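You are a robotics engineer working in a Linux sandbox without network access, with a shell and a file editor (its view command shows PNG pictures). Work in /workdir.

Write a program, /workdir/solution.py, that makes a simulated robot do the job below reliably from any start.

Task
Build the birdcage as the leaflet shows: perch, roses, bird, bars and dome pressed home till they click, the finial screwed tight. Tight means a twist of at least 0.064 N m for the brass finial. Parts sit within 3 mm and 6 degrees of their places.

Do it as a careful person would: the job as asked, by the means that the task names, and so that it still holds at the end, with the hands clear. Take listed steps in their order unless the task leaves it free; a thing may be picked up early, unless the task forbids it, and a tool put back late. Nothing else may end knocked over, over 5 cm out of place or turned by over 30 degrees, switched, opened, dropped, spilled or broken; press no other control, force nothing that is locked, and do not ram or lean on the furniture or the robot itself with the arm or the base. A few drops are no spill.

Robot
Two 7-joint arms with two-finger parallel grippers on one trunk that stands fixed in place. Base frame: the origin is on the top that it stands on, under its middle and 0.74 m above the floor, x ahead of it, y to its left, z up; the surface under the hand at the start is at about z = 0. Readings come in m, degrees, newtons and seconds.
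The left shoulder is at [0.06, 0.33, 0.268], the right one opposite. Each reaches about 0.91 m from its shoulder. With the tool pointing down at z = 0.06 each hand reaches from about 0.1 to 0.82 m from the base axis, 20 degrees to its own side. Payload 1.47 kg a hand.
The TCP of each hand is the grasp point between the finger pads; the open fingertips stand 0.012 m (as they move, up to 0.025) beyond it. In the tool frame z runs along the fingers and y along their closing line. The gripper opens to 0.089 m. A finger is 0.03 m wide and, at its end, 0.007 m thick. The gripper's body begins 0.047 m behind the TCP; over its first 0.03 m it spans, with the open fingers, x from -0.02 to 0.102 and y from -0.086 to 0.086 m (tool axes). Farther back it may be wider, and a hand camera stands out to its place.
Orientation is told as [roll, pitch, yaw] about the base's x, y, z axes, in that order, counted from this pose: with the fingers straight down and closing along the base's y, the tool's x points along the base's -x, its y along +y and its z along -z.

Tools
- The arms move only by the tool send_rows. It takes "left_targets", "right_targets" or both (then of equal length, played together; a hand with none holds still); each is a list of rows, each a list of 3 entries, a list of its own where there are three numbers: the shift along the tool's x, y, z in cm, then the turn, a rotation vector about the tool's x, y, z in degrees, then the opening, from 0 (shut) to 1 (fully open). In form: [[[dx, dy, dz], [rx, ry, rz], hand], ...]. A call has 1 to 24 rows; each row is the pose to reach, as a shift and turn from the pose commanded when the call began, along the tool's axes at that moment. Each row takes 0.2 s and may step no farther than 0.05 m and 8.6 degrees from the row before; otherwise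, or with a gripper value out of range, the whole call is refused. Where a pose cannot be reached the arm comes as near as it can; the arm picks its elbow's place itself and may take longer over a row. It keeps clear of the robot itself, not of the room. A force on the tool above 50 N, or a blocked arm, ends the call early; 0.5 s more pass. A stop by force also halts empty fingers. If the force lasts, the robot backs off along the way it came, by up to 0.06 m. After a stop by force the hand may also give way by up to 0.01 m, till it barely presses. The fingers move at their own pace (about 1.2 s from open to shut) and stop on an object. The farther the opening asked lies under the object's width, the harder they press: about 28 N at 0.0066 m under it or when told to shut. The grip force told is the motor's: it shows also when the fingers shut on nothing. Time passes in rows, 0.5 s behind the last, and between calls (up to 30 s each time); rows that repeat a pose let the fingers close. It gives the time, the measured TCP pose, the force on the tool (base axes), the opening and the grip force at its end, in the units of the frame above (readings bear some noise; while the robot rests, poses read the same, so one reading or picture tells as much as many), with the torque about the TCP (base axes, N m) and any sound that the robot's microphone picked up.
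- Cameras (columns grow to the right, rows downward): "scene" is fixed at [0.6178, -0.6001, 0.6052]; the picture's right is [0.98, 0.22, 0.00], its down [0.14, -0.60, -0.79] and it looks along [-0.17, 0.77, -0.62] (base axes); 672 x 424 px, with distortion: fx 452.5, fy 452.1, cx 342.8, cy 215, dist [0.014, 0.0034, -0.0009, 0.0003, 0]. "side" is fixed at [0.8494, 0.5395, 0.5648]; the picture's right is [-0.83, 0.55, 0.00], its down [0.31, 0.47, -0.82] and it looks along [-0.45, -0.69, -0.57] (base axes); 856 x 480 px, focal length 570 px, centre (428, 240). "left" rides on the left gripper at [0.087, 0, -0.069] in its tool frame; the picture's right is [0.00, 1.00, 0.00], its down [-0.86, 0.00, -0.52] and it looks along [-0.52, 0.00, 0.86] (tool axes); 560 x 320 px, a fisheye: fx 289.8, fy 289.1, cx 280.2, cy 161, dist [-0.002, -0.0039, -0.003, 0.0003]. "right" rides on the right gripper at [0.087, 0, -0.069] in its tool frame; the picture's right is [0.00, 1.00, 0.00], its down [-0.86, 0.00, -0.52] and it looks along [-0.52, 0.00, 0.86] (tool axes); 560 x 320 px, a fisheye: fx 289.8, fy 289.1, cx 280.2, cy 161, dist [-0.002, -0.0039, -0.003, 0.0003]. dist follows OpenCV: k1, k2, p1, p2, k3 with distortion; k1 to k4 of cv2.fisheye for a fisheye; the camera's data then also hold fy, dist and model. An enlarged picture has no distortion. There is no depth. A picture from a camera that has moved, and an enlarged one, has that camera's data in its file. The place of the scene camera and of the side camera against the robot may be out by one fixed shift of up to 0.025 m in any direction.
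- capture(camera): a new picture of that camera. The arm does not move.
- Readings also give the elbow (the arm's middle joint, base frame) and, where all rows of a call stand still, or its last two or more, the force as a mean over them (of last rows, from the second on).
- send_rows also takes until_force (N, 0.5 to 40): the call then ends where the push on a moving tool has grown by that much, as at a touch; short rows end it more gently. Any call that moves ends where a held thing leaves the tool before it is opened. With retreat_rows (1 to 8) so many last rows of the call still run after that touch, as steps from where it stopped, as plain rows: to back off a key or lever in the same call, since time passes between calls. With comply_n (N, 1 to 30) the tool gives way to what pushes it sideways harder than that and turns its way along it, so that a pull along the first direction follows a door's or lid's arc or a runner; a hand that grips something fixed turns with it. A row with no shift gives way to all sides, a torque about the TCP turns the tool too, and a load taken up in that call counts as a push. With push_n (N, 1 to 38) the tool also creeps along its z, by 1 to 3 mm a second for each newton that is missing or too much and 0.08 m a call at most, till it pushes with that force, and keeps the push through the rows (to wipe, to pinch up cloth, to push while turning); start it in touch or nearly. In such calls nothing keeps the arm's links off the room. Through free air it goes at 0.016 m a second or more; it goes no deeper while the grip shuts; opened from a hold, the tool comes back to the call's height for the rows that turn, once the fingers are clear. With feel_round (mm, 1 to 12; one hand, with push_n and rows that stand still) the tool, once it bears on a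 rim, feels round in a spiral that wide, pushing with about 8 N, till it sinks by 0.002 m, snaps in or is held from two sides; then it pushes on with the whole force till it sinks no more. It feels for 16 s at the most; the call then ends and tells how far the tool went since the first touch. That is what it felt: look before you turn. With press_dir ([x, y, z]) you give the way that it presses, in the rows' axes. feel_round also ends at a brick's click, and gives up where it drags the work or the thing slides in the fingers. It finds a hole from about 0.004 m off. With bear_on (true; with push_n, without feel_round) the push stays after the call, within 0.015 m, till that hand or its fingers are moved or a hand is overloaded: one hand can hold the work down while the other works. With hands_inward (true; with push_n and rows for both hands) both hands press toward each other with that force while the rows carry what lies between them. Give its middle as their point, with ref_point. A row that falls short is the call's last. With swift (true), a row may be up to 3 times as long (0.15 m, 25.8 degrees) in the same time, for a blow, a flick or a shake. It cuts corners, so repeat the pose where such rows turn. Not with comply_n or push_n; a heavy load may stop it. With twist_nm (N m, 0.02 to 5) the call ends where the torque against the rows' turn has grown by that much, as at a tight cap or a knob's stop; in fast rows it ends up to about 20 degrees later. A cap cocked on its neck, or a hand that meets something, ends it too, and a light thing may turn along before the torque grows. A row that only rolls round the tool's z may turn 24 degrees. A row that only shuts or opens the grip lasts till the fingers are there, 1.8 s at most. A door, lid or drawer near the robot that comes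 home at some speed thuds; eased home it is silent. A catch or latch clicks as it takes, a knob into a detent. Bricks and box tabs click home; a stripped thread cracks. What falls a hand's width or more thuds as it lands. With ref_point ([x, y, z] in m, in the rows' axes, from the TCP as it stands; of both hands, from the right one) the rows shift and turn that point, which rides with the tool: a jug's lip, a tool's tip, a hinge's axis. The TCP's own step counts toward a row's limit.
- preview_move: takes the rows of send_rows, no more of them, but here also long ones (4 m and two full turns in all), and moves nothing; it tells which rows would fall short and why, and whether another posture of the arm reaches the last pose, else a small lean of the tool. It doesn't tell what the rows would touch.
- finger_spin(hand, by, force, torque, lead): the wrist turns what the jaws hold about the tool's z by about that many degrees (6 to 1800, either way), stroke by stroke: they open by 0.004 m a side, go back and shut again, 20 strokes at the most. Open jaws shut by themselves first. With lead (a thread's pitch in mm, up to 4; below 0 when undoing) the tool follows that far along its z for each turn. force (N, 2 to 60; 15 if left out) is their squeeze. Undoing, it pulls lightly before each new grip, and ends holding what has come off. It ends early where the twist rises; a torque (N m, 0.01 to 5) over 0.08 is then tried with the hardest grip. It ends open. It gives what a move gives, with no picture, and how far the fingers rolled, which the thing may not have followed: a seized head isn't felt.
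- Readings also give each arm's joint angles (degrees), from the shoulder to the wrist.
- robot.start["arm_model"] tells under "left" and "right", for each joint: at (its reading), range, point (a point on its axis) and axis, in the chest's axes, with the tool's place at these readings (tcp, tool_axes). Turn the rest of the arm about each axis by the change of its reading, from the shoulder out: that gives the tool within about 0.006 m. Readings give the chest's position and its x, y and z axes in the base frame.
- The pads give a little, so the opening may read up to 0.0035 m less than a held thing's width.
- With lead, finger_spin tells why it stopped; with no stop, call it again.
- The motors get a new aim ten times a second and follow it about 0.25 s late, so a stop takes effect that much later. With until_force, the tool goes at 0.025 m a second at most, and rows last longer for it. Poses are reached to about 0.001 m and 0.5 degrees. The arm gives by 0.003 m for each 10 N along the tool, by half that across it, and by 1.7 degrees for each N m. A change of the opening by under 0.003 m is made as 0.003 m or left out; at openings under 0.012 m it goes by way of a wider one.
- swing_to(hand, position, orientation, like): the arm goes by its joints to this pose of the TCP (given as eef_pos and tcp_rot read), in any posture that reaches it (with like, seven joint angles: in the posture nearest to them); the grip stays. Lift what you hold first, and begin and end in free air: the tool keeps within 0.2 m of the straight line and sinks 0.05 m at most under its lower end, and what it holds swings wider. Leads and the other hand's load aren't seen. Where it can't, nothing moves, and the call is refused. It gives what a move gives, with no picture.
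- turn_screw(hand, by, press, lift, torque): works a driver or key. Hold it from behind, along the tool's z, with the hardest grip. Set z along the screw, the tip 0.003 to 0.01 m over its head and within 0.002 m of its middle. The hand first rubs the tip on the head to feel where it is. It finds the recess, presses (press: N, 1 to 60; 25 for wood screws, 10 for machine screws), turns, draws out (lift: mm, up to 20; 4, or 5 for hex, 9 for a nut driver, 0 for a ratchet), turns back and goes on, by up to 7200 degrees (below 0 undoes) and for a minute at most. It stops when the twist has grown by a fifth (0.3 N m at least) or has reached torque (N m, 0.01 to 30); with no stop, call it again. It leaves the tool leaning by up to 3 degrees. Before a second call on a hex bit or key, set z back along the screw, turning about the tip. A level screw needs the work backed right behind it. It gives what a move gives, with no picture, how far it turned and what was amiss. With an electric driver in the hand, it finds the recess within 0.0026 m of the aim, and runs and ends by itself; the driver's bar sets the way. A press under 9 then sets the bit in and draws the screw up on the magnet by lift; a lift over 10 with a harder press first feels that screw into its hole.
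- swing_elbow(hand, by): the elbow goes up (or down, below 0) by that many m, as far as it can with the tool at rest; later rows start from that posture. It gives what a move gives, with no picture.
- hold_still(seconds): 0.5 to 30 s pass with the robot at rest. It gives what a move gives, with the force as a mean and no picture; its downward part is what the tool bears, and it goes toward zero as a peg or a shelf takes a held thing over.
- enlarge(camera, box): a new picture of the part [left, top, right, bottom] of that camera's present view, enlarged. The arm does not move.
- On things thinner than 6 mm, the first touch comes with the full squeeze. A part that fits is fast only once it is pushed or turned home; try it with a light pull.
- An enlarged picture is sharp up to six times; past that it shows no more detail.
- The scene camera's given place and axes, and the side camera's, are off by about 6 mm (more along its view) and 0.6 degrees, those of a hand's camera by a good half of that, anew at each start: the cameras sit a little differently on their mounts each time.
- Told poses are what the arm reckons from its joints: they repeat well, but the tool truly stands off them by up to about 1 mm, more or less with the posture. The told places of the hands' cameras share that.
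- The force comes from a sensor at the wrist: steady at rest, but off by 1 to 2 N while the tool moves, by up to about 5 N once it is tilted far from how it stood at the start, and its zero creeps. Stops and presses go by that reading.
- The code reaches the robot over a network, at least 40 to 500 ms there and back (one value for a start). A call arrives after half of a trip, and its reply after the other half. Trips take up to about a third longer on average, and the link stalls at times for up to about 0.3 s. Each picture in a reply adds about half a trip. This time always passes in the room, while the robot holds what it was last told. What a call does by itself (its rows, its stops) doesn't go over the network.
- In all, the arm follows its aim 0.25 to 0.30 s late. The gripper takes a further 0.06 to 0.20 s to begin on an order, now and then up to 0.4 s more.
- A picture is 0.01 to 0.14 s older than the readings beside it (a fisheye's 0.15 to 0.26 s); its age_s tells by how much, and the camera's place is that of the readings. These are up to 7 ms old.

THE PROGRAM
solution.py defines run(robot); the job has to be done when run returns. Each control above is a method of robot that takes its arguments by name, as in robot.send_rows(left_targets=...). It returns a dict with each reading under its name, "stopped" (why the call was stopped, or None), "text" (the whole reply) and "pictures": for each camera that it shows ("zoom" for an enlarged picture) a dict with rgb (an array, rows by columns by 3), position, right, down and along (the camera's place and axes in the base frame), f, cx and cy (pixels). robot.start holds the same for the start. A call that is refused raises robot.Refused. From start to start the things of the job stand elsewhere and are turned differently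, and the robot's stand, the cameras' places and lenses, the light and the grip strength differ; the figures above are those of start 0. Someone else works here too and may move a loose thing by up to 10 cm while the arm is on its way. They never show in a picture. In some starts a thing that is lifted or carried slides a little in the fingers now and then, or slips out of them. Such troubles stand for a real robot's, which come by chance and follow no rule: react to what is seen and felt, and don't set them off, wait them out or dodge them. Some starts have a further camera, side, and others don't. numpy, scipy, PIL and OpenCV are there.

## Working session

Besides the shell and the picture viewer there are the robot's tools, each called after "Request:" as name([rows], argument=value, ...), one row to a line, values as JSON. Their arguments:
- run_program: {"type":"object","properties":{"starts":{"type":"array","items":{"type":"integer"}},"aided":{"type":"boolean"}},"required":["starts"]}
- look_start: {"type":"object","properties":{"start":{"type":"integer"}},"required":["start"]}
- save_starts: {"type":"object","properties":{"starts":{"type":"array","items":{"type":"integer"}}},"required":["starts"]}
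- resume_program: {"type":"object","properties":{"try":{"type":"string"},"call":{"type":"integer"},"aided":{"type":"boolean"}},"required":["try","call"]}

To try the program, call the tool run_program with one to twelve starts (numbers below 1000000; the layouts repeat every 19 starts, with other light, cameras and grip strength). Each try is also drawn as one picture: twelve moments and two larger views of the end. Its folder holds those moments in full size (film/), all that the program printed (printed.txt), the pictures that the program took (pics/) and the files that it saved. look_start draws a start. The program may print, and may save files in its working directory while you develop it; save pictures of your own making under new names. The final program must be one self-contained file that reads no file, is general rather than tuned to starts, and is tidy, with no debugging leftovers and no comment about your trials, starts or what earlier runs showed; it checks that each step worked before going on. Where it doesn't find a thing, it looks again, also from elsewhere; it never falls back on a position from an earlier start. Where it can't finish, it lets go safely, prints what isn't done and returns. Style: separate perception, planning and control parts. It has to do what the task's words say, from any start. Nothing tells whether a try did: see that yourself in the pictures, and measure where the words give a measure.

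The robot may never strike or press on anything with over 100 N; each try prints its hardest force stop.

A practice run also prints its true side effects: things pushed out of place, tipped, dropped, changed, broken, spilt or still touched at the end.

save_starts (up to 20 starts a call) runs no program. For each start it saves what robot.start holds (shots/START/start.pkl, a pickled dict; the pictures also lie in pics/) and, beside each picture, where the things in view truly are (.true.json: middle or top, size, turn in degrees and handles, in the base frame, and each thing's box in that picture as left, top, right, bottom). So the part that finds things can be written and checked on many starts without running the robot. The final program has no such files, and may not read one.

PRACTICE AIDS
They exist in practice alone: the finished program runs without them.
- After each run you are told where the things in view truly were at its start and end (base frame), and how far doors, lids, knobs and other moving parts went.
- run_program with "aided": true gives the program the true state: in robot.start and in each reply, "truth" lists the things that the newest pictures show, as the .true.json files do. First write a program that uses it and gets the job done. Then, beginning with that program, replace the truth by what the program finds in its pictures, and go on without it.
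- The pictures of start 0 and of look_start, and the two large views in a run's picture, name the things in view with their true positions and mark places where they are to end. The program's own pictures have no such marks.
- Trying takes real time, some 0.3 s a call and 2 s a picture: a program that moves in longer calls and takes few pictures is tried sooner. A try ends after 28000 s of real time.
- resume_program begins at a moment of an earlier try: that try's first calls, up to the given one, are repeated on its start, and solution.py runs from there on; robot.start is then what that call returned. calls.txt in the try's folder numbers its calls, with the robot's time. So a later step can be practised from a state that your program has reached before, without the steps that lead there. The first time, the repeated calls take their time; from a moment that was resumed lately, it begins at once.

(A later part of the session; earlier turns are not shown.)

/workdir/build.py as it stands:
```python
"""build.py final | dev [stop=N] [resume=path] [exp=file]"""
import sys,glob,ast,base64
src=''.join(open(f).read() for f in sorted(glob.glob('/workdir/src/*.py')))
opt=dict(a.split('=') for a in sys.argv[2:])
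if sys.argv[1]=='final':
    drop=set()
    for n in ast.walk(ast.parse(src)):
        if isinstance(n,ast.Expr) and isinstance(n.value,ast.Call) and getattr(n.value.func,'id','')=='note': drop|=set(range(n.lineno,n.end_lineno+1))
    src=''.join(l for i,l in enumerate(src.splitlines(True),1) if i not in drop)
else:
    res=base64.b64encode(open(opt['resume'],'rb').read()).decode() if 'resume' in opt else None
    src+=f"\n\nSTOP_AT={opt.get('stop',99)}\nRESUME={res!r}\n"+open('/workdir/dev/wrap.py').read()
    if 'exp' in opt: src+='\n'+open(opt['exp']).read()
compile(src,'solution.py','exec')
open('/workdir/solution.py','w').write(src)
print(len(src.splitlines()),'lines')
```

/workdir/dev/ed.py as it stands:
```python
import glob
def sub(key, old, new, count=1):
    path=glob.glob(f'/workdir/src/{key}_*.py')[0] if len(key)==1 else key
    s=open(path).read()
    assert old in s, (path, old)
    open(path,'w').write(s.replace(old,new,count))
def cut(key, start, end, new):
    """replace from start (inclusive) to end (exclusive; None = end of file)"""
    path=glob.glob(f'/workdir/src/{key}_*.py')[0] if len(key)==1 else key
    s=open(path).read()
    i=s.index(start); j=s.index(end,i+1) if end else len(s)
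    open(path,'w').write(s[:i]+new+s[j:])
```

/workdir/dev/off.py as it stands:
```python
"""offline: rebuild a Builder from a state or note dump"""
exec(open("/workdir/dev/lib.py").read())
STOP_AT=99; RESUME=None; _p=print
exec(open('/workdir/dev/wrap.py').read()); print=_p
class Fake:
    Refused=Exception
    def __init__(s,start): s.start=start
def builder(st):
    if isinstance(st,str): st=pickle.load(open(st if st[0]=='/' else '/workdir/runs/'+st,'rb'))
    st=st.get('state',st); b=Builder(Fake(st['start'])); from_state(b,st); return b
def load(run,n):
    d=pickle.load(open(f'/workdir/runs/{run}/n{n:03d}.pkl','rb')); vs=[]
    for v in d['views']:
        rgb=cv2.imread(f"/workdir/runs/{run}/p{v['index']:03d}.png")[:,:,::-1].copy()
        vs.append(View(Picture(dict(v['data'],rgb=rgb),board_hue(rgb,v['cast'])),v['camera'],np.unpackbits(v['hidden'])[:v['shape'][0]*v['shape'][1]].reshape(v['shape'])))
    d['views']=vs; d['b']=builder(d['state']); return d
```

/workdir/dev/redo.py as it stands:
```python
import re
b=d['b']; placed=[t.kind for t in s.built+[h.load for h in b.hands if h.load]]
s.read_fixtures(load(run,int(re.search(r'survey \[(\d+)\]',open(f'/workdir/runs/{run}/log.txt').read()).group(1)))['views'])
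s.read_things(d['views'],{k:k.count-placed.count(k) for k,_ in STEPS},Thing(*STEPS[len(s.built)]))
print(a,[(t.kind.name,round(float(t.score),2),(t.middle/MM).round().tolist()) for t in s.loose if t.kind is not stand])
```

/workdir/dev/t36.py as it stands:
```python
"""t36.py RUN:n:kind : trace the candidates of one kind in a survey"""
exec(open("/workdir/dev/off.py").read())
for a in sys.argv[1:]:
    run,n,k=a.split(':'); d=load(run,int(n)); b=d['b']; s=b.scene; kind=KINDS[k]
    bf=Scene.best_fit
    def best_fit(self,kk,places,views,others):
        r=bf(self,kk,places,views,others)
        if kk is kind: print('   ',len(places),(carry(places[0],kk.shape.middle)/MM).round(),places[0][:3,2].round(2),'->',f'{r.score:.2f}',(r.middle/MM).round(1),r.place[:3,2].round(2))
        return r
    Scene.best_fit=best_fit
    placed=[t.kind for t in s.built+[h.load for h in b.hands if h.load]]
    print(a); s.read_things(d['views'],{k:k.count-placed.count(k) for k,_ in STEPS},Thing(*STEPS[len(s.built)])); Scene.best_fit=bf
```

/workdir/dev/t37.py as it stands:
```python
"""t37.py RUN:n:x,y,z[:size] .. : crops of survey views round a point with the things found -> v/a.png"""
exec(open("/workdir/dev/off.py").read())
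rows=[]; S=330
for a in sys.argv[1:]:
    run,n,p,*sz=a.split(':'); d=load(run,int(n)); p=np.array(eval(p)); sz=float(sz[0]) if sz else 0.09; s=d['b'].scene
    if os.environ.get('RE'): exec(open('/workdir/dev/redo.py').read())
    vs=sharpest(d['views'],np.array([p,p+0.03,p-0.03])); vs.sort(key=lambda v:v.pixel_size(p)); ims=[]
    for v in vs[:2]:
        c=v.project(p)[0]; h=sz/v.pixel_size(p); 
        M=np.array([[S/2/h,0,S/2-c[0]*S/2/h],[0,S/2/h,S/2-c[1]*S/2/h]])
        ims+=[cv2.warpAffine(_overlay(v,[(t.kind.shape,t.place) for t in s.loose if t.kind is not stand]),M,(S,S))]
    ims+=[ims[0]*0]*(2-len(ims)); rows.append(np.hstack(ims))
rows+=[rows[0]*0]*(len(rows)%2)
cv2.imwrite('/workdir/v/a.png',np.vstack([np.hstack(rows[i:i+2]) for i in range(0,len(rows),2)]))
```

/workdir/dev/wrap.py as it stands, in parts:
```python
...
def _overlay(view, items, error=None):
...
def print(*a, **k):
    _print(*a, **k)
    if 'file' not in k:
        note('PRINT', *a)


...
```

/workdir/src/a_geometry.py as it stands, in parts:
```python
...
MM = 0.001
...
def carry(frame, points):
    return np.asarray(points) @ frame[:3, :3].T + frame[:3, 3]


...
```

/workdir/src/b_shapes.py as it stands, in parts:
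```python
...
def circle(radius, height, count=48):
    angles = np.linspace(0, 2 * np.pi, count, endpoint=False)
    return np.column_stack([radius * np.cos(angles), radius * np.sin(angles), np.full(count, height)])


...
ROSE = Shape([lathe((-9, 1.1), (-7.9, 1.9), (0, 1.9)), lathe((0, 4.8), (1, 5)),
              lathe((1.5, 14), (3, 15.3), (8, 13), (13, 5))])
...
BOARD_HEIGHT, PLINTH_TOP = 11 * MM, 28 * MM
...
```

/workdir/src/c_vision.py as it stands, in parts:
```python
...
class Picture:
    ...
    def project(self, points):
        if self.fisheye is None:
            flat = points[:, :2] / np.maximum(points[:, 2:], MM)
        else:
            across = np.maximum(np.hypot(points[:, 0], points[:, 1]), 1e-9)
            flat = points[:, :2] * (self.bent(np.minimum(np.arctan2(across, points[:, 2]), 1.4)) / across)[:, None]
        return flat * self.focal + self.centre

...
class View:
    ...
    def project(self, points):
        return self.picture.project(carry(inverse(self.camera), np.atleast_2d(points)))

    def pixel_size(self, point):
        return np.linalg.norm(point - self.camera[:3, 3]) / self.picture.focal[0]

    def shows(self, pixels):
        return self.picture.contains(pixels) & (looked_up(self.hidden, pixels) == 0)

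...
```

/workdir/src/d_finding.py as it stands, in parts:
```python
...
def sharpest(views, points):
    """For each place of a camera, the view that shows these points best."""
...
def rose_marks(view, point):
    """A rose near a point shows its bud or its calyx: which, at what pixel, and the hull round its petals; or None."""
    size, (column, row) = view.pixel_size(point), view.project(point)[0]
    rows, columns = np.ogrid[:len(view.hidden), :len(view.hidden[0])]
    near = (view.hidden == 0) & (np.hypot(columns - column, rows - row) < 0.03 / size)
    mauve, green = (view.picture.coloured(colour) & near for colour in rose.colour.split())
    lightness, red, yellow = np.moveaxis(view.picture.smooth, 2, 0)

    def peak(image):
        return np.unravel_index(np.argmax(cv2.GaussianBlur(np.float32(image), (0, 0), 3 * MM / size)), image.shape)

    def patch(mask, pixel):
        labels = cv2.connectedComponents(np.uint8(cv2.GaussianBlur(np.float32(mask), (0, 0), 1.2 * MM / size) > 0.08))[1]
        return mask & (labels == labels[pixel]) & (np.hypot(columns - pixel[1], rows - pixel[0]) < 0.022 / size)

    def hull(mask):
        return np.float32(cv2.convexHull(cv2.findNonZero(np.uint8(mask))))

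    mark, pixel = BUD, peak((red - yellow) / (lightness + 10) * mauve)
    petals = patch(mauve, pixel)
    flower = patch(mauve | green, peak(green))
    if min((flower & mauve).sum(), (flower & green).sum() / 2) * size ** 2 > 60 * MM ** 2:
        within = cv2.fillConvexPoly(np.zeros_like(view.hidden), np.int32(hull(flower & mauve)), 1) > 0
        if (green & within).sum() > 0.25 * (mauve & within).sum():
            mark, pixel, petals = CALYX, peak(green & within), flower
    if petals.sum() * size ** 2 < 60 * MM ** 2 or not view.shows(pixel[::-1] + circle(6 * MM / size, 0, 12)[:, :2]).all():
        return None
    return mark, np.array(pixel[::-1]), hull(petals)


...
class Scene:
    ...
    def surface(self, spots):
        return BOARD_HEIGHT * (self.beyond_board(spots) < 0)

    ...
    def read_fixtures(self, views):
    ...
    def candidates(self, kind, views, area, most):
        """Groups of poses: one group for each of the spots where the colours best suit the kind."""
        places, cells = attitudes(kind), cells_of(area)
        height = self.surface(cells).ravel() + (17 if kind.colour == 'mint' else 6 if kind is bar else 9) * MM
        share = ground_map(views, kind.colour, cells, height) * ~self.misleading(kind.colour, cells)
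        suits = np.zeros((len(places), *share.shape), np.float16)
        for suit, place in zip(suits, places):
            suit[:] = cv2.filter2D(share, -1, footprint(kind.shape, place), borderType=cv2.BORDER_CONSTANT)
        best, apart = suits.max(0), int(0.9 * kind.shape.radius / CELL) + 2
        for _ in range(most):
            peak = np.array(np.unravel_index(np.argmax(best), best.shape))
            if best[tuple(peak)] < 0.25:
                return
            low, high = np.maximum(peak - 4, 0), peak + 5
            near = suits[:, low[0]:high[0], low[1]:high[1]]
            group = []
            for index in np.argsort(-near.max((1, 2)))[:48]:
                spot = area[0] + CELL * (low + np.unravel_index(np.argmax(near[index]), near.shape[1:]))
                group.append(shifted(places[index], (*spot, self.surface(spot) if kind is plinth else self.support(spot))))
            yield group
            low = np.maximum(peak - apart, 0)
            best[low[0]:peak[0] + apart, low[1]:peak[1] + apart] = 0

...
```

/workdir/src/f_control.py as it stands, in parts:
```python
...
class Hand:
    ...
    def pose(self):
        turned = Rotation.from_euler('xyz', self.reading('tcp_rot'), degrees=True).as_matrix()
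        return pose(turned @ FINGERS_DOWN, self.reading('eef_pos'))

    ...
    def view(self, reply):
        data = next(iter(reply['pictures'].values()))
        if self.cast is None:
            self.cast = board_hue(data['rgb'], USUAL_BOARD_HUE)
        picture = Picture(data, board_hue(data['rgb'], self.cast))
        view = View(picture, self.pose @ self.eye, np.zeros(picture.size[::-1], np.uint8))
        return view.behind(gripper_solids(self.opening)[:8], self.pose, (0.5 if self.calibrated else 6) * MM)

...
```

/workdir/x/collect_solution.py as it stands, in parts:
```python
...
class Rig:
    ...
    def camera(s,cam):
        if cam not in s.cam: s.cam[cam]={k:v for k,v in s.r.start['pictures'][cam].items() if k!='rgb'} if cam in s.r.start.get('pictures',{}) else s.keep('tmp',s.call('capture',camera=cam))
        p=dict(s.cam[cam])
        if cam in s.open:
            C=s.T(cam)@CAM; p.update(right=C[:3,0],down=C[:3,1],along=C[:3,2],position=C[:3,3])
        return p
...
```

```bash
cd /workdir; grep -A32 'survey \[003' runs/027_start33/log.txt | grep rose; cp dev/t36.py /tmp/t36.py; sed -i "s#^    bf=Scene#    s.read_fixtures(d['views']); s.loose=[] if int(n)==3 else s.loose\n    bf=Scene#" dev/t36.py; python3 dev/t36.py 027_start33:3:rose; python3 dev/t37.py 027_start33:3:0.562,0.16,0.02:0.08 028_start41:3:0.293,0.05,0.02:0.06
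```

```text
        rose 0.71 [564.6 193.7  23.1] [0. 0. 1.]
027_start33:3:rose
    48 [568. 192.  20.] [0.17 0.63 0.76] -> 0.81 [563.4 194.3  27. ] [0. 0. 1.]
    48 [564. 130.  20.] [-0.08 -0.64  0.76] -> 0.01 [561.  127.6  21. ] [-0.65  0.    0.76]
    48 [576. 192.   9.] [-0.65  0.    0.76] -> 0.76 [567.8 193.   16. ] [0. 0. 1.]
    48 [572. 128.   9.] [-0.6  -0.25  0.76] -> 0.00 [563.7 125.9  13.3] [-0.63  0.17  0.76]
```

View /workdir/v/a.png

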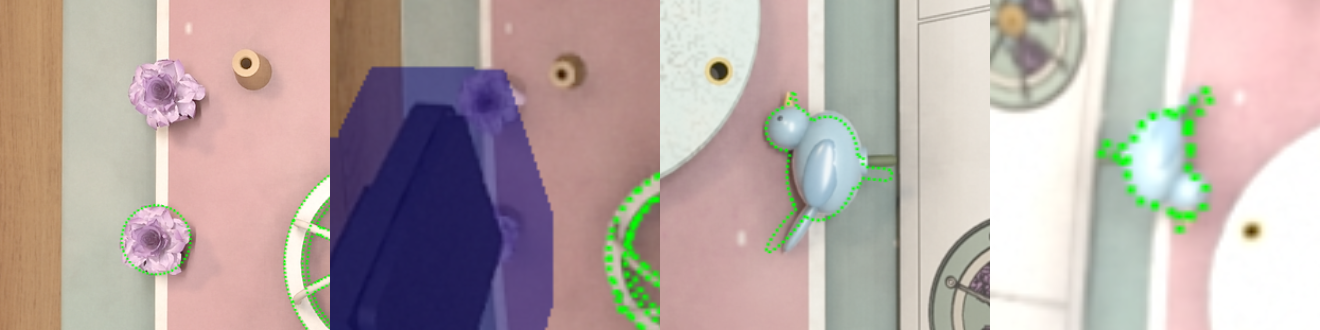

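```bash
cd /workdir; PYTHONPATH=dev python3 - <<'E'
from ed import *
sub('d','''        height = self.surface(cells).ravel() + (17 if kind.colour == 'mint' else 6 if kind is bar else 9) * MM
''','''        height = self.surface(cells).ravel() + 6 * MM if kind is bar else PLINTH_TOP if kind.colour == 'mint' else 20 * MM
''')
E
cat > dev/t39.py <<'E'
exec(open("/workdir/dev/off.py").read())
d=load('027_start33',3); s=d['b'].scene; s.read_fixtures(d['views']); p=np.array([0.564,0.130,0.022]); ims=[]
views=sharpest(d['views'],carry(pose(position=p),ROSE.cloud)); views.sort(key=lambda view: view.pixel_size(p) * (1 if view.shows(view.project(p))[0] else 3))
for v in views[:3]:
    m=rose_marks(v,p); print(v.camera[:3,3].round(2),round(v.pixel_size(p)/MM,2),m and (m[0],m[1],v.project(p)))
    im=_overlay(v,[])
    if m: cv2.polylines(im,[np.int32(m[2])],True,(0,255,255)); cv2.circle(im,tuple(map(int,m[1])),2,(0,0,255),-1)
    c=v.project(p)[0]; h=0.04/v.pixel_size(p); S=330
    ims.append(cv2.warpAffine(im,np.array([[S/2/h,0,S/2-c[0]*S/2/h],[0,S/2/h,S/2-c[1]*S/2/h]]),(S,S)))
cv2.imwrite('/workdir/v/a.png',np.hstack(ims))
E
python3 dev/t39.py
```

```text
[0.43 0.22 0.37] 0.52 (array([0.    , 0.    , 0.0085]), array([228, 129]), array([[228.916 , 137.9697]]))
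[ 0.43 -0.07  0.37] 1.46 (array([0.    , 0.    , 0.0085]), array([378,  13]), array([[378.8154,  16.116 ]]))
[0.43 0.07 0.37] 0.51 (array([0.    , 0.    , 0.0085]), array([255, 451]), array([[227.6572, 455.8408]]))
```

View /workdir/v/a.png

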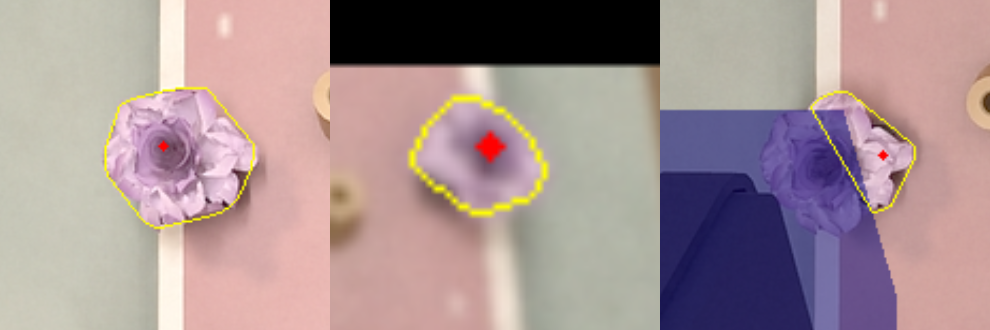

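```bash
cd /workdir; PYTHONPATH=dev python3 - <<'E'
from ed import *
sub('d','''    if petals.sum() * size ** 2 < 60 * MM ** 2 or not view.shows(pixel[::-1] + circle(6 * MM / size, 0, 12)[:, :2]).all():
        return None''','''    in_sight = view.shows(np.vstack([(column, row), pixel[::-1] + circle(6 * MM / size, 0, 12)[:, :2]])).all()
    if petals.sum() * size ** 2 < 60 * MM ** 2 or not in_sight:
        return None''')
E
python3 dev/t24.py runs/027_start33 runs/030_start57; sed -i 's/^DROP = .*/DROP = dict(perch=0.5, rose=0.6, bird=0.6, bar=0.0, ring=0.0, dome=0.0, finial=0.0)/' dev/e3.py; python3 build.py dev stop=4 exp=dev/e3.py; python3 -c "
for l in (1,11,12,13,16,17,3,8,14,18): print(l,[l+19*k for k in range(4,9)])"
```

```text
027_start33 6s 15 stands 12 bar:0.64 bird:0.59 dome:0.69 finial:0.62 perch:0.6 ring:0.6 rose:0.81 []
030_start57 5s 15 stands 12 bar:0.59 bird:0.61 dome:0.74 finial:0.61 perch:0.76 ring:0.58 rose:0.54 []
2287 lines
1 [77, 96, 115, 134, 153]
11 [87, 106, 125, 144, 163]
12 [88, 107, 126, 145, 164]
13 [89, 108, 127, 146, 165]
16 [92, 111, 130, 149, 168]
17 [93, 112, 131, 150, 169]
3 [79, 98, 117, 136, 155]
8 [84, 103, 122, 141, 160]
14 [90, 109, 128, 147, 166]
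18 [94, 113, 132, 151, 170]
```

Request:
run_program(starts=[96,87,88,89,92,93,79,94])

```text
start 96: the program ran to its end; ended at 668 s after 430 calls; force stops 0; side effects: none; picture: runs/031_start96/film.png
truly, at the start (base frame, m): green cage ring middle [0.475, -0.205, 0.024], turned 90.0 degrees; turned perch middle [0.444, -0.12, 0.019], turned -160.0 degrees; china bluebird middle [0.61, -0.075, 0.01], turned 97.0 degrees; mauve paper rose middle [0.478, -0.004, 0.022], turned -131.0 degrees; mauve paper rose middle [0.539, 0.012, 0.022], turned -63.0 degrees; cage bar middle [0.345, -0.125, 0.076], turned 90.0 degrees; cage bar middle [0.345, -0.17, 0.076], turned 90.0 degrees; cage bar middle [0.345, -0.215, 0.076], turned 90.0 degrees; cage bar middle [0.345, -0.26, 0.076], turned 90.0 degrees; cage bar middle [0.345, 0.125, 0.076], turned 90.0 degrees; cage bar middle [0.345, 0.17, 0.076], turned 90.0 degrees; cage bar middle [0.345, 0.215, 0.076], turned 90.0 degrees; cage bar middle [0.345, 0.26, 0.076], turned 90.0 degrees; wire dome middle [0.445, 0.162, 0.05], turned 3.0 degrees; brass finial middle [0.446, 0.342, 0.014], turned 35.0 degrees; birdcage leaflet middle [0.164, -0.044, 0.133], turned 92.0 degrees
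truly, at the end (base frame, m): green cage ring middle [0.475, -0.205, 0.024], turned 90.0 degrees; turned perch middle [0.378, 0.001, 0.043], turned -155.0 degrees; china bluebird middle [0.378, 0.004, 0.079], turned 91.0 degrees; mauve paper rose middle [0.399, -0.02, 0.03], turned -179.0 degrees; mauve paper rose middle [0.398, 0.022, 0.03], turned 129.0 degrees; cage bar middle [0.345, -0.125, 0.076], turned 90.0 degrees; cage bar middle [0.345, -0.17, 0.076], turned 90.0 degrees; cage bar middle [0.345, -0.215, 0.076], turned 90.0 degrees; cage bar middle [0.345, -0.26, 0.076], turned 90.0 degrees; cage bar middle [0.345, 0.125, 0.076], turned 90.0 degrees; cage bar middle [0.345, 0.17, 0.076], turned 90.0 degrees; cage bar middle [0.345, 0.215, 0.076], turned 90.0 degrees; cage bar middle [0.345, 0.26, 0.076], turned 90.0 degrees; wire dome middle [0.445, 0.162, 0.05], turned 3.0 degrees; brass finial middle [0.446, 0.342, 0.014], turned 35.0 degrees; green cage plinth middle [0.378, 0.001, 0.02], turned 91.0 degrees
The rose was dropped on purpose.
built 4 time 668 cpu 67

start 87: the program ran to its end; ended at 1209 s after 781 calls; force stops 0; side effects: none; picture: runs/031_start87/film.png
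truly, at the start (base frame, m): green cage ring middle [0.475, -0.205, 0.024], turned 90.0 degrees; turned perch middle [0.264, -0.098, 0.008], turned -8.0 degrees; china bluebird middle [0.541, 0.19, 0.021], turned 91.0 degrees; mauve paper rose middle [0.553, 0.056, 0.022], turned -163.0 degrees; mauve paper rose middle [0.385, 0.098, 0.022], turned -106.0 degrees; cage bar middle [0.345, -0.125, 0.076], turned 90.0 degrees; cage bar middle [0.345, -0.17, 0.076], turned 90.0 degrees; cage bar middle [0.345, -0.215, 0.076], turned 90.0 degrees; cage bar middle [0.345, -0.26, 0.076], turned 90.0 degrees; cage bar middle [0.345, 0.125, 0.076], turned 90.0 degrees; cage bar middle [0.345, 0.17, 0.076], turned 90.0 degrees; cage bar middle [0.345, 0.215, 0.076], turned 90.0 degrees; cage bar middle [0.345, 0.26, 0.076], turned 90.0 degrees; wire dome middle [0.46, 0.205, 0.05], turned 90.0 degrees; brass finial middle [0.547, 0.259, 0.025], turned 11.0 degrees; green cage plinth middle [0.38, 0.0, 0.02], turned 90.0 degrees
truly, at the end (base frame, m): green cage ring middle [0.475, -0.205, 0.024], turned 90.0 degrees; turned perch middle [0.379, -0.001, 0.043], turned -40.0 degrees; china bluebird middle [0.379, 0.002, 0.079], turned 90.0 degrees; mauve paper rose middle [0.4, -0.022, 0.03], turned 157.0 degrees; mauve paper rose middle [0.398, 0.02, 0.03], turned 2.0 degrees; cage bar middle [0.345, -0.125, 0.076], turned 90.0 degrees; cage bar middle [0.345, -0.17, 0.076], turned 90.0 degrees; cage bar middle [0.345, -0.215, 0.076], turned 90.0 degrees; cage bar middle [0.345, -0.26, 0.076], turned 90.0 degrees; cage bar middle [0.345, 0.125, 0.076], turned 90.0 degrees; cage bar middle [0.345, 0.17, 0.076], turned 90.0 degrees; cage bar middle [0.345, 0.215,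 0.076], turned 90.0 degrees; cage bar middle [0.345, 0.26, 0.076], turned 90.0 degrees; wire dome middle [0.533, 0.095, 0.038], turned -81.0 degrees; brass finial middle [0.547, 0.259, 0.025], turned 11.0 degrees; green cage plinth middle [0.379, -0.001, 0.02], turned 90.0 degrees
The right hand met something on its way in.
The perch slipped out of the fingers.
The perch was dropped on purpose.
The rose was dropped on purpose.
The rose was dropped on purpose.
The bird was dropped on purpose.
The left hand met something on its way in.
The left hand met something on its way in.
built 4 time 1209 cpu 183

start 88: the program ran to its end; ended at 529 s after 308 calls; force stops 0; side effects: none; picture: runs/031_start88/film.png
truly, at the start (base frame, m): green cage ring middle [0.475, -0.205, 0.024], turned 90.0 degrees; turned perch middle [0.483, 0.007, 0.019], turned -128.0 degrees; china bluebird middle [0.463, -0.101, 0.021], turned -5.0 degrees; mauve paper rose middle [0.564, -0.019, 0.022], turned -160.0 degrees; mauve paper rose middle [0.56, 0.148, 0.022], turned 54.0 degrees; cage bar middle [0.345, -0.125, 0.076], turned 90.0 degrees; cage bar middle [0.345, -0.17, 0.076], turned 90.0 degrees; cage bar middle [0.345, -0.215, 0.076], turned 90.0 degrees; cage bar middle [0.345, -0.26, 0.076], turned 90.0 degrees; cage bar middle [0.345, 0.125, 0.076], turned 90.0 degrees; cage bar middle [0.345, 0.17, 0.076], turned 90.0 degrees; cage bar middle [0.345, 0.215, 0.076], turned 90.0 degrees; cage bar middle [0.345, 0.26, 0.076], turned 90.0 degrees; wire dome middle [0.46, 0.205, 0.05], turned 90.0 degrees; brass finial middle [0.311, 0.275, 0.025], turned -111.0 degrees; green cage plinth middle [0.38, 0.0, 0.02], turned 90.0 degrees
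truly, at the end (base frame, m): green cage ring middle [0.475, -0.205, 0.024], turned 90.0 degrees; turned perch middle [0.38, 0.0, 0.043], turned 67.0 degrees; china bluebird middle [0.38, 0.003, 0.079], turned 89.0 degrees; mauve paper rose middle [0.4, 0.022, 0.03], turned -114.0 degrees; mauve paper rose middle [0.399, -0.021, 0.03], turned 10.0 degrees; cage bar middle [0.345, -0.125, 0.076], turned 90.0 degrees; cage bar middle [0.345, -0.17, 0.076], turned 90.0 degrees; cage bar middle [0.345, -0.215, 0.076], turned 90.0 degrees; cage bar middle [0.345, -0.26, 0.076], turned 90.0 degrees; cage bar middle [0.345, 0.125, 0.076], turned 90.0 degrees; cage bar middle [0.345, 0.17, 0.076], turned 90.0 degrees; cage bar middle [0.345, 0.215, 0.076], turned 90.0 degrees; cage bar middle [0.345, 0.26, 0.076], turned 90.0 degrees; wire dome middle [0.46, 0.205, 0.05], turned 90.0 degrees; brass finial middle [0.311, 0.275, 0.025], turned -111.0 degrees; green cage plinth middle [0.38, 0.0, 0.02], turned 90.0 degrees
built 4 time 529 cpu 40

start 89: the program ran to its end; ended at 1264 s after 755 calls; force stops 0; side effects: none; picture: runs/031_start89/film.png
truly, at the start (base frame, m): green cage ring middle [0.475, -0.205, 0.024], turned 90.0 degrees; turned perch middle [0.409, -0.091, 0.019], turned 162.0 degrees; china bluebird middle [0.547, -0.03, 0.021], turned -13.0 degrees; mauve paper rose middle [0.472, -0.107, 0.022], turned -126.0 degrees; mauve paper rose middle [0.299, 0.181, 0.022], turned -161.0 degrees; cage bar middle [0.345, -0.125, 0.076], turned 90.0 degrees; cage bar middle [0.345, -0.17, 0.076], turned 90.0 degrees; cage bar middle [0.345, -0.215, 0.076], turned 90.0 degrees; cage bar middle [0.345, -0.26, 0.076], turned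 90.0 degrees; cage bar middle [0.345, 0.125, 0.076], turned 90.0 degrees; cage bar middle [0.345, 0.17, 0.076], turned 90.0 degrees; cage bar middle [0.345, 0.215, 0.076], turned 90.0 degrees; cage bar middle [0.345, 0.26, 0.076], turned 90.0 degrees; wire dome middle [0.43, 0.203, 0.05], turned -62.0 degrees; brass finial middle [0.266, 0.291, 0.014], turned -179.0 degrees; green cage plinth middle [0.38, 0.0, 0.02], turned 90.0 degrees
truly, at the end (base frame, m): green cage ring middle [0.475, -0.205, 0.024], turned 90.0 degrees; turned perch middle [0.38, 0.0, 0.043], turned 154.0 degrees; china bluebird middle [0.411, 0.001, 0.042], turned -155.0 degrees; mauve paper rose middle [0.4, -0.021, 0.03], turned 115.0 degrees; mauve paper rose middle [0.399, 0.022, 0.03], turned -64.0 degrees; cage bar middle [0.345, -0.125, 0.076], turned 90.0 degrees; cage bar middle [0.345, -0.17, 0.076], turned 90.0 degrees; cage bar middle [0.345, -0.215, 0.076], turned 90.0 degrees; cage bar middle [0.345, -0.26, 0.076], turned 90.0 degrees; cage bar middle [0.345, 0.125, 0.076], turned 90.0 degrees; cage bar middle [0.345, 0.17, 0.076], turned 90.0 degrees; cage bar middle [0.345, 0.215, 0.076], turned 90.0 degrees; cage bar middle [0.345, 0.26, 0.076], turned 90.0 degrees; wire dome middle [0.43, 0.203, 0.05], turned -62.0 degrees; brass finial middle [0.266, 0.291, 0.014], turned -179.0 degrees
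The rose was dropped on purpose.
The right hand has no room.
The fingers did not close on the rose.
The bird was dropped on purpose.
The bird is not where it was seen.
The bird is not where it was seen.
The fingers did not close on the bird.
The bird is not where it was seen.
The bird is not where it was seen.
The bird is not where it was seen.
The bird is not where it was seen.
The bird is not where it was seen.
Not fitted: bird, bar, bar, bar, bar, bar, bar, bar, bar, ring, dome, finial.
built 3 time 1264 cpu 189

start 92: the program ran to its end; ended at 1403 s after 671 calls; force stops 0; side effects: none; picture: runs/031_start92/film.png
truly, at the start (base frame, m): green cage ring middle [0.475, -0.105, 0.024], turned 90.0 degrees; turned perch middle [0.494, -0.006, 0.019], turned -92.0 degrees; china bluebird middle [0.524, 0.044, 0.021], turned 152.0 degrees; mauve paper rose middle [0.559, 0.295, 0.022], turned -168.0 degrees; mauve paper rose middle [0.387, 0.198, 0.022], turned -104.0 degrees; cage bar middle [0.345, -0.025, 0.076], turned 90.0 degrees; cage bar middle [0.345, -0.07, 0.076], turned 90.0 degrees; cage bar middle [0.345, -0.115, 0.076], turned 90.0 degrees; cage bar middle [0.345, -0.16, 0.076], turned 90.0 degrees; cage bar middle [0.345, 0.225, 0.076], turned 90.0 degrees; cage bar middle [0.345, 0.27, 0.076], turned 90.0 degrees; cage bar middle [0.345, 0.315, 0.076], turned 90.0 degrees; cage bar middle [0.345, 0.36, 0.076], turned 90.0 degrees; wire dome middle [0.46, 0.305, 0.05], turned 90.0 degrees; brass finial middle [0.462, 0.476, 0.014], turned -26.0 degrees; green cage plinth middle [0.38, 0.1, 0.02], turned 90.0 degrees
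truly, at the end (base frame, m): green cage ring middle [0.475, -0.105, 0.024], turned 90.0 degrees; turned perch middle [0.379, 0.1, 0.043], turned -168.0 degrees; china bluebird middle [0.379, 0.103, 0.079], turned 91.0 degrees; mauve paper rose middle [0.399, 0.12, 0.03], turned 86.0 degrees; mauve paper rose middle [0.399, 0.08, 0.03], turned -76.0 degrees; cage bar middle [0.345, -0.025, 0.076], turned 90.0 degrees; cage bar middle [0.345, -0.07, 0.076], turned 90.0 degrees; cage bar middle [0.345, -0.115, 0.076], turned 90.0 degrees; cage bar middle [0.345, -0.16, 0.076], turned 90.0 degrees; cage bar middle [0.345, 0.225, 0.076], turned 90.0 degrees; cage bar middle [0.345, 0.27, 0.076], turned 90.0 degrees; cage bar middle [0.345, 0.315, 0.076], turned 90.0 degrees; cage bar middle [0.345, 0.36, 0.076], turned 90.0 degrees; wire dome middle [0.46, 0.305, 0.05], turned 90.0 degrees; brass finial middle [0.462, 0.476, 0.014], turned -26.0 degrees; green cage plinth middle [0.379, 0.1, 0.02], turned 90.0 degrees
The rose was dropped on purpose.
The rose was dropped on purpose.
The left hand met something on its way in.
The left hand met something on its way in.
The rose is not to be made out in the fingers.
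The left hand met something on its way in.
The left hand was stopped: stopped in row 3 (right hand): the held thing left the tool; the commanded pose is now the measured one.
The rose slipped out of the fingers.
built 4 time 1403 cpu 329

start 93: the program ran to its end; ended at 990 s after 549 calls; force stops 0; side effects: none; picture: runs/031_start93/film.png
truly, at the start (base frame, m): green cage ring middle [0.475, -0.205, 0.024], turned 90.0 degrees; turned perch middle [0.513, 0.001, 0.019], turned 148.0 degrees; china bluebird middle [0.537, -0.046, 0.021], turned -174.0 degrees; mauve paper rose middle [0.525, 0.054, 0.026], turned 90.0 degrees; mauve paper rose middle [0.55, 0.136, 0.022], turned 56.0 degrees; cage bar middle [0.345, -0.125, 0.076], turned 90.0 degrees; cage bar middle [0.345, -0.17, 0.076], turned 90.0 degrees; cage bar middle [0.345, -0.215, 0.076], turned 90.0 degrees; cage bar middle [0.345, -0.26, 0.076], turned 90.0 degrees; cage bar middle [0.345, 0.125, 0.076], turned 90.0 degrees; cage bar middle [0.345, 0.17, 0.076], turned 90.0 degrees; cage bar middle [0.345, 0.215, 0.076], turned 90.0 degrees; cage bar middle [0.345, 0.26, 0.076], turned 90.0 degrees; wire dome middle [0.453, 0.151, 0.05], turned 162.0 degrees; brass finial middle [0.295, 0.275, 0.025], turned 79.0 degrees; green cage plinth middle [0.38, 0.0, 0.02], turned 90.0 degrees
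truly, at the end (base frame, m): green cage ring middle [0.475, -0.205, 0.024], turned 90.0 degrees; turned perch middle [0.38, 0.002, 0.043], turned 26.0 degrees; china bluebird middle [0.38, 0.004, 0.079], turned 92.0 degrees; mauve paper rose middle [0.4, -0.02, 0.03], turned 73.0 degrees; mauve paper rose middle [0.4, 0.023, 0.03], turned -128.0 degrees; cage bar middle [0.345, -0.125, 0.076], turned 90.0 degrees; cage bar middle [0.345, -0.17, 0.076], turned 90.0 degrees; cage bar middle [0.345, -0.215, 0.076], turned 90.0 degrees; cage bar middle [0.345, -0.26, 0.076], turned 90.0 degrees; cage bar middle [0.345, 0.125, 0.076], turned 90.0 degrees; cage bar middle [0.345, 0.17, 0.076], turned 90.0 degrees; cage bar middle [0.345, 0.215, 0.076], turned 90.0 degrees; cage bar middle [0.345, 0.26, 0.076], turned 90.0 degrees; wire dome middle [0.453, 0.151, 0.05], turned 162.0 degrees; brass finial middle [0.295, 0.275, 0.025], turned 79.0 degrees; green cage plinth middle [0.38, 0.002, 0.02], turned 91.0 degrees
The perch was dropped on purpose.
The rose was dropped on purpose.
The bird was dropped on purpose.
built 4 time 990 cpu 108

start 79: the program ran to its end; ended at 897 s after 558 calls; force stops 0; side effects: none; picture: runs/031_start79/film.png
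truly, at the start (base frame, m): green cage ring middle [0.475, -0.205, 0.024], turned 90.0 degrees; turned perch middle [0.475, -0.08, 0.019], turned -11.0 degrees; china bluebird middle [0.293, 0.053, 0.021], turned 93.0 degrees; mauve paper rose middle [0.549, 0.083, 0.022], turned 100.0 degrees; mauve paper rose middle [0.298, 0.171, 0.022], turned -153.0 degrees; cage bar middle [0.345, -0.125, 0.076], turned 90.0 degrees; cage bar middle [0.345, -0.17, 0.076], turned 90.0 degrees; cage bar middle [0.345, -0.215, 0.076], turned 90.0 degrees; cage bar middle [0.345, -0.26, 0.076], turned 90.0 degrees; cage bar middle [0.345, 0.125, 0.076], turned 90.0 degrees; cage bar middle [0.345, 0.17, 0.076], turned 90.0 degrees; cage bar middle [0.345, 0.215, 0.076], turned 90.0 degrees; cage bar middle [0.345, 0.26, 0.076], turned 90.0 degrees; wire dome middle [0.46, 0.205, 0.05], turned 90.0 degrees; brass finial middle [0.513, 0.354, 0.014], turned -92.0 degrees; green cage plinth middle [0.38, 0.0, 0.02], turned 90.0 degrees
truly, at the end (base frame, m): green cage ring middle [0.475, -0.205, 0.024], turned 90.0 degrees; turned perch middle [0.38, 0.0, 0.043], turned 67.0 degrees; china bluebird middle [0.38, 0.003, 0.079], turned 90.0 degrees; mauve paper rose middle [0.401, -0.021, 0.03], turned 161.0 degrees; mauve paper rose middle [0.401, 0.021, 0.03], turned 169.0 degrees; cage bar middle [0.345, -0.125, 0.076], turned 90.0 degrees; cage bar middle [0.345, -0.17, 0.076], turned 90.0 degrees; cage bar middle [0.345, -0.215, 0.076], turned 90.0 degrees; cage bar middle [0.345, -0.26, 0.076], turned 90.0 degrees; cage bar middle [0.345, 0.125, 0.076], turned 90.0 degrees; cage bar middle [0.345, 0.17, 0.076], turned 90.0 degrees; cage bar middle [0.345, 0.215,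 0.076], turned 90.0 degrees; cage bar middle [0.345, 0.26, 0.076], turned 90.0 degrees; wire dome middle [0.46, 0.205, 0.05], turned 90.0 degrees; brass finial middle [0.513, 0.354, 0.014], turned -92.0 degrees; green cage plinth middle [0.38, 0.0, 0.02], turned 90.0 degrees
The perch was dropped on purpose.
The rose was dropped on purpose.
The bird was dropped on purpose.
built 4 time 897 cpu 128

start 94: the program ran to its end; ended at 942 s after 561 calls; force stops 0; side effects: none; picture: runs/031_start94/film.png
truly, at the start (base frame, m): green cage ring middle [0.475, -0.205, 0.024], turned 90.0 degrees; turned perch middle [0.525, -0.085, 0.041], turned 90.0 degrees; china bluebird middle [0.484, -0.092, 0.021], turned 80.0 degrees; mauve paper rose middle [0.555, -0.017, 0.022], turned -115.0 degrees; mauve paper rose middle [0.56, 0.142, 0.022], turned -123.0 degrees; cage bar middle [0.345, -0.125, 0.076], turned 90.0 degrees; cage bar middle [0.345, -0.17, 0.076], turned 90.0 degrees; cage bar middle [0.345, -0.215, 0.076], turned 90.0 degrees; cage bar middle [0.345, -0.26, 0.076], turned 90.0 degrees; cage bar middle [0.345, 0.125, 0.076], turned 90.0 degrees; cage bar middle [0.345, 0.17, 0.076], turned 90.0 degrees; cage bar middle [0.345, 0.215, 0.076], turned 90.0 degrees; cage bar middle [0.345, 0.26, 0.076], turned 90.0 degrees; wire dome middle [0.424, 0.169, 0.05], turned -88.0 degrees; brass finial middle [0.532, 0.259, 0.025], turned -168.0 degrees; birdcage leaflet middle [0.16, -0.021, 0.133], turned 91.0 degrees
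truly, at the end (base frame, m): green cage ring middle [0.475, -0.205, 0.024], turned 90.0 degrees; turned perch middle [0.379, 0.001, 0.043], turned -53.0 degrees; china bluebird middle [0.379, 0.004, 0.079], turned 90.0 degrees; mauve paper rose middle [0.399, 0.023, 0.03], turned -70.0 degrees; mauve paper rose middle [0.399, -0.019, 0.03], turned -91.0 degrees; cage bar middle [0.345, -0.125, 0.076], turned 90.0 degrees; cage bar middle [0.345, -0.17, 0.076], turned 90.0 degrees; cage bar middle [0.345, -0.215, 0.076], turned 90.0 degrees; cage bar middle [0.345, -0.26, 0.076], turned 90.0 degrees; cage bar middle [0.345, 0.125, 0.076], turned 90.0 degrees; cage bar middle [0.345, 0.17, 0.076], turned 90.0 degrees; cage bar middle [0.345, 0.215, 0.076], turned 90.0 degrees; cage bar middle [0.345, 0.26, 0.076], turned 90.0 degrees; wire dome middle [0.424, 0.169, 0.05], turned -88.0 degrees; brass finial middle [0.532, 0.259, 0.025], turned -168.0 degrees; green cage plinth middle [0.379, 0.001, 0.02], turned 90.0 degrees
The rose was dropped on purpose.
The rose is not where it was seen.
The right hand met something on its way in.
The rose was dropped on purpose.
The bird was dropped on purpose.
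built 4 time 942 cpu 361
```

```bash
cd /workdir; ls; wc -l src/*.py; ls runs | tail -20
```

```text
B
L
build.py
dev
dump.py
grid.py
pics
runs
shots
solution.py
src
src_030
start0
v
x
   104 src/a_geometry.py
   181 src/b_shapes.py
   277 src/c_vision.py
   426 src/d_finding.py
   494 src/e_planning.py
   236 src/f_control.py
   390 src/g_job.py
  2108 total
029_start56
029_start58
029_start63
029_start68
030_start57
030_start59
030_start60
030_start62
030_start65
030_start66
030_start77
030_start82
031_start79
031_start87
031_start88
031_start89
031_start92
031_start93
031_start94
031_start96
```

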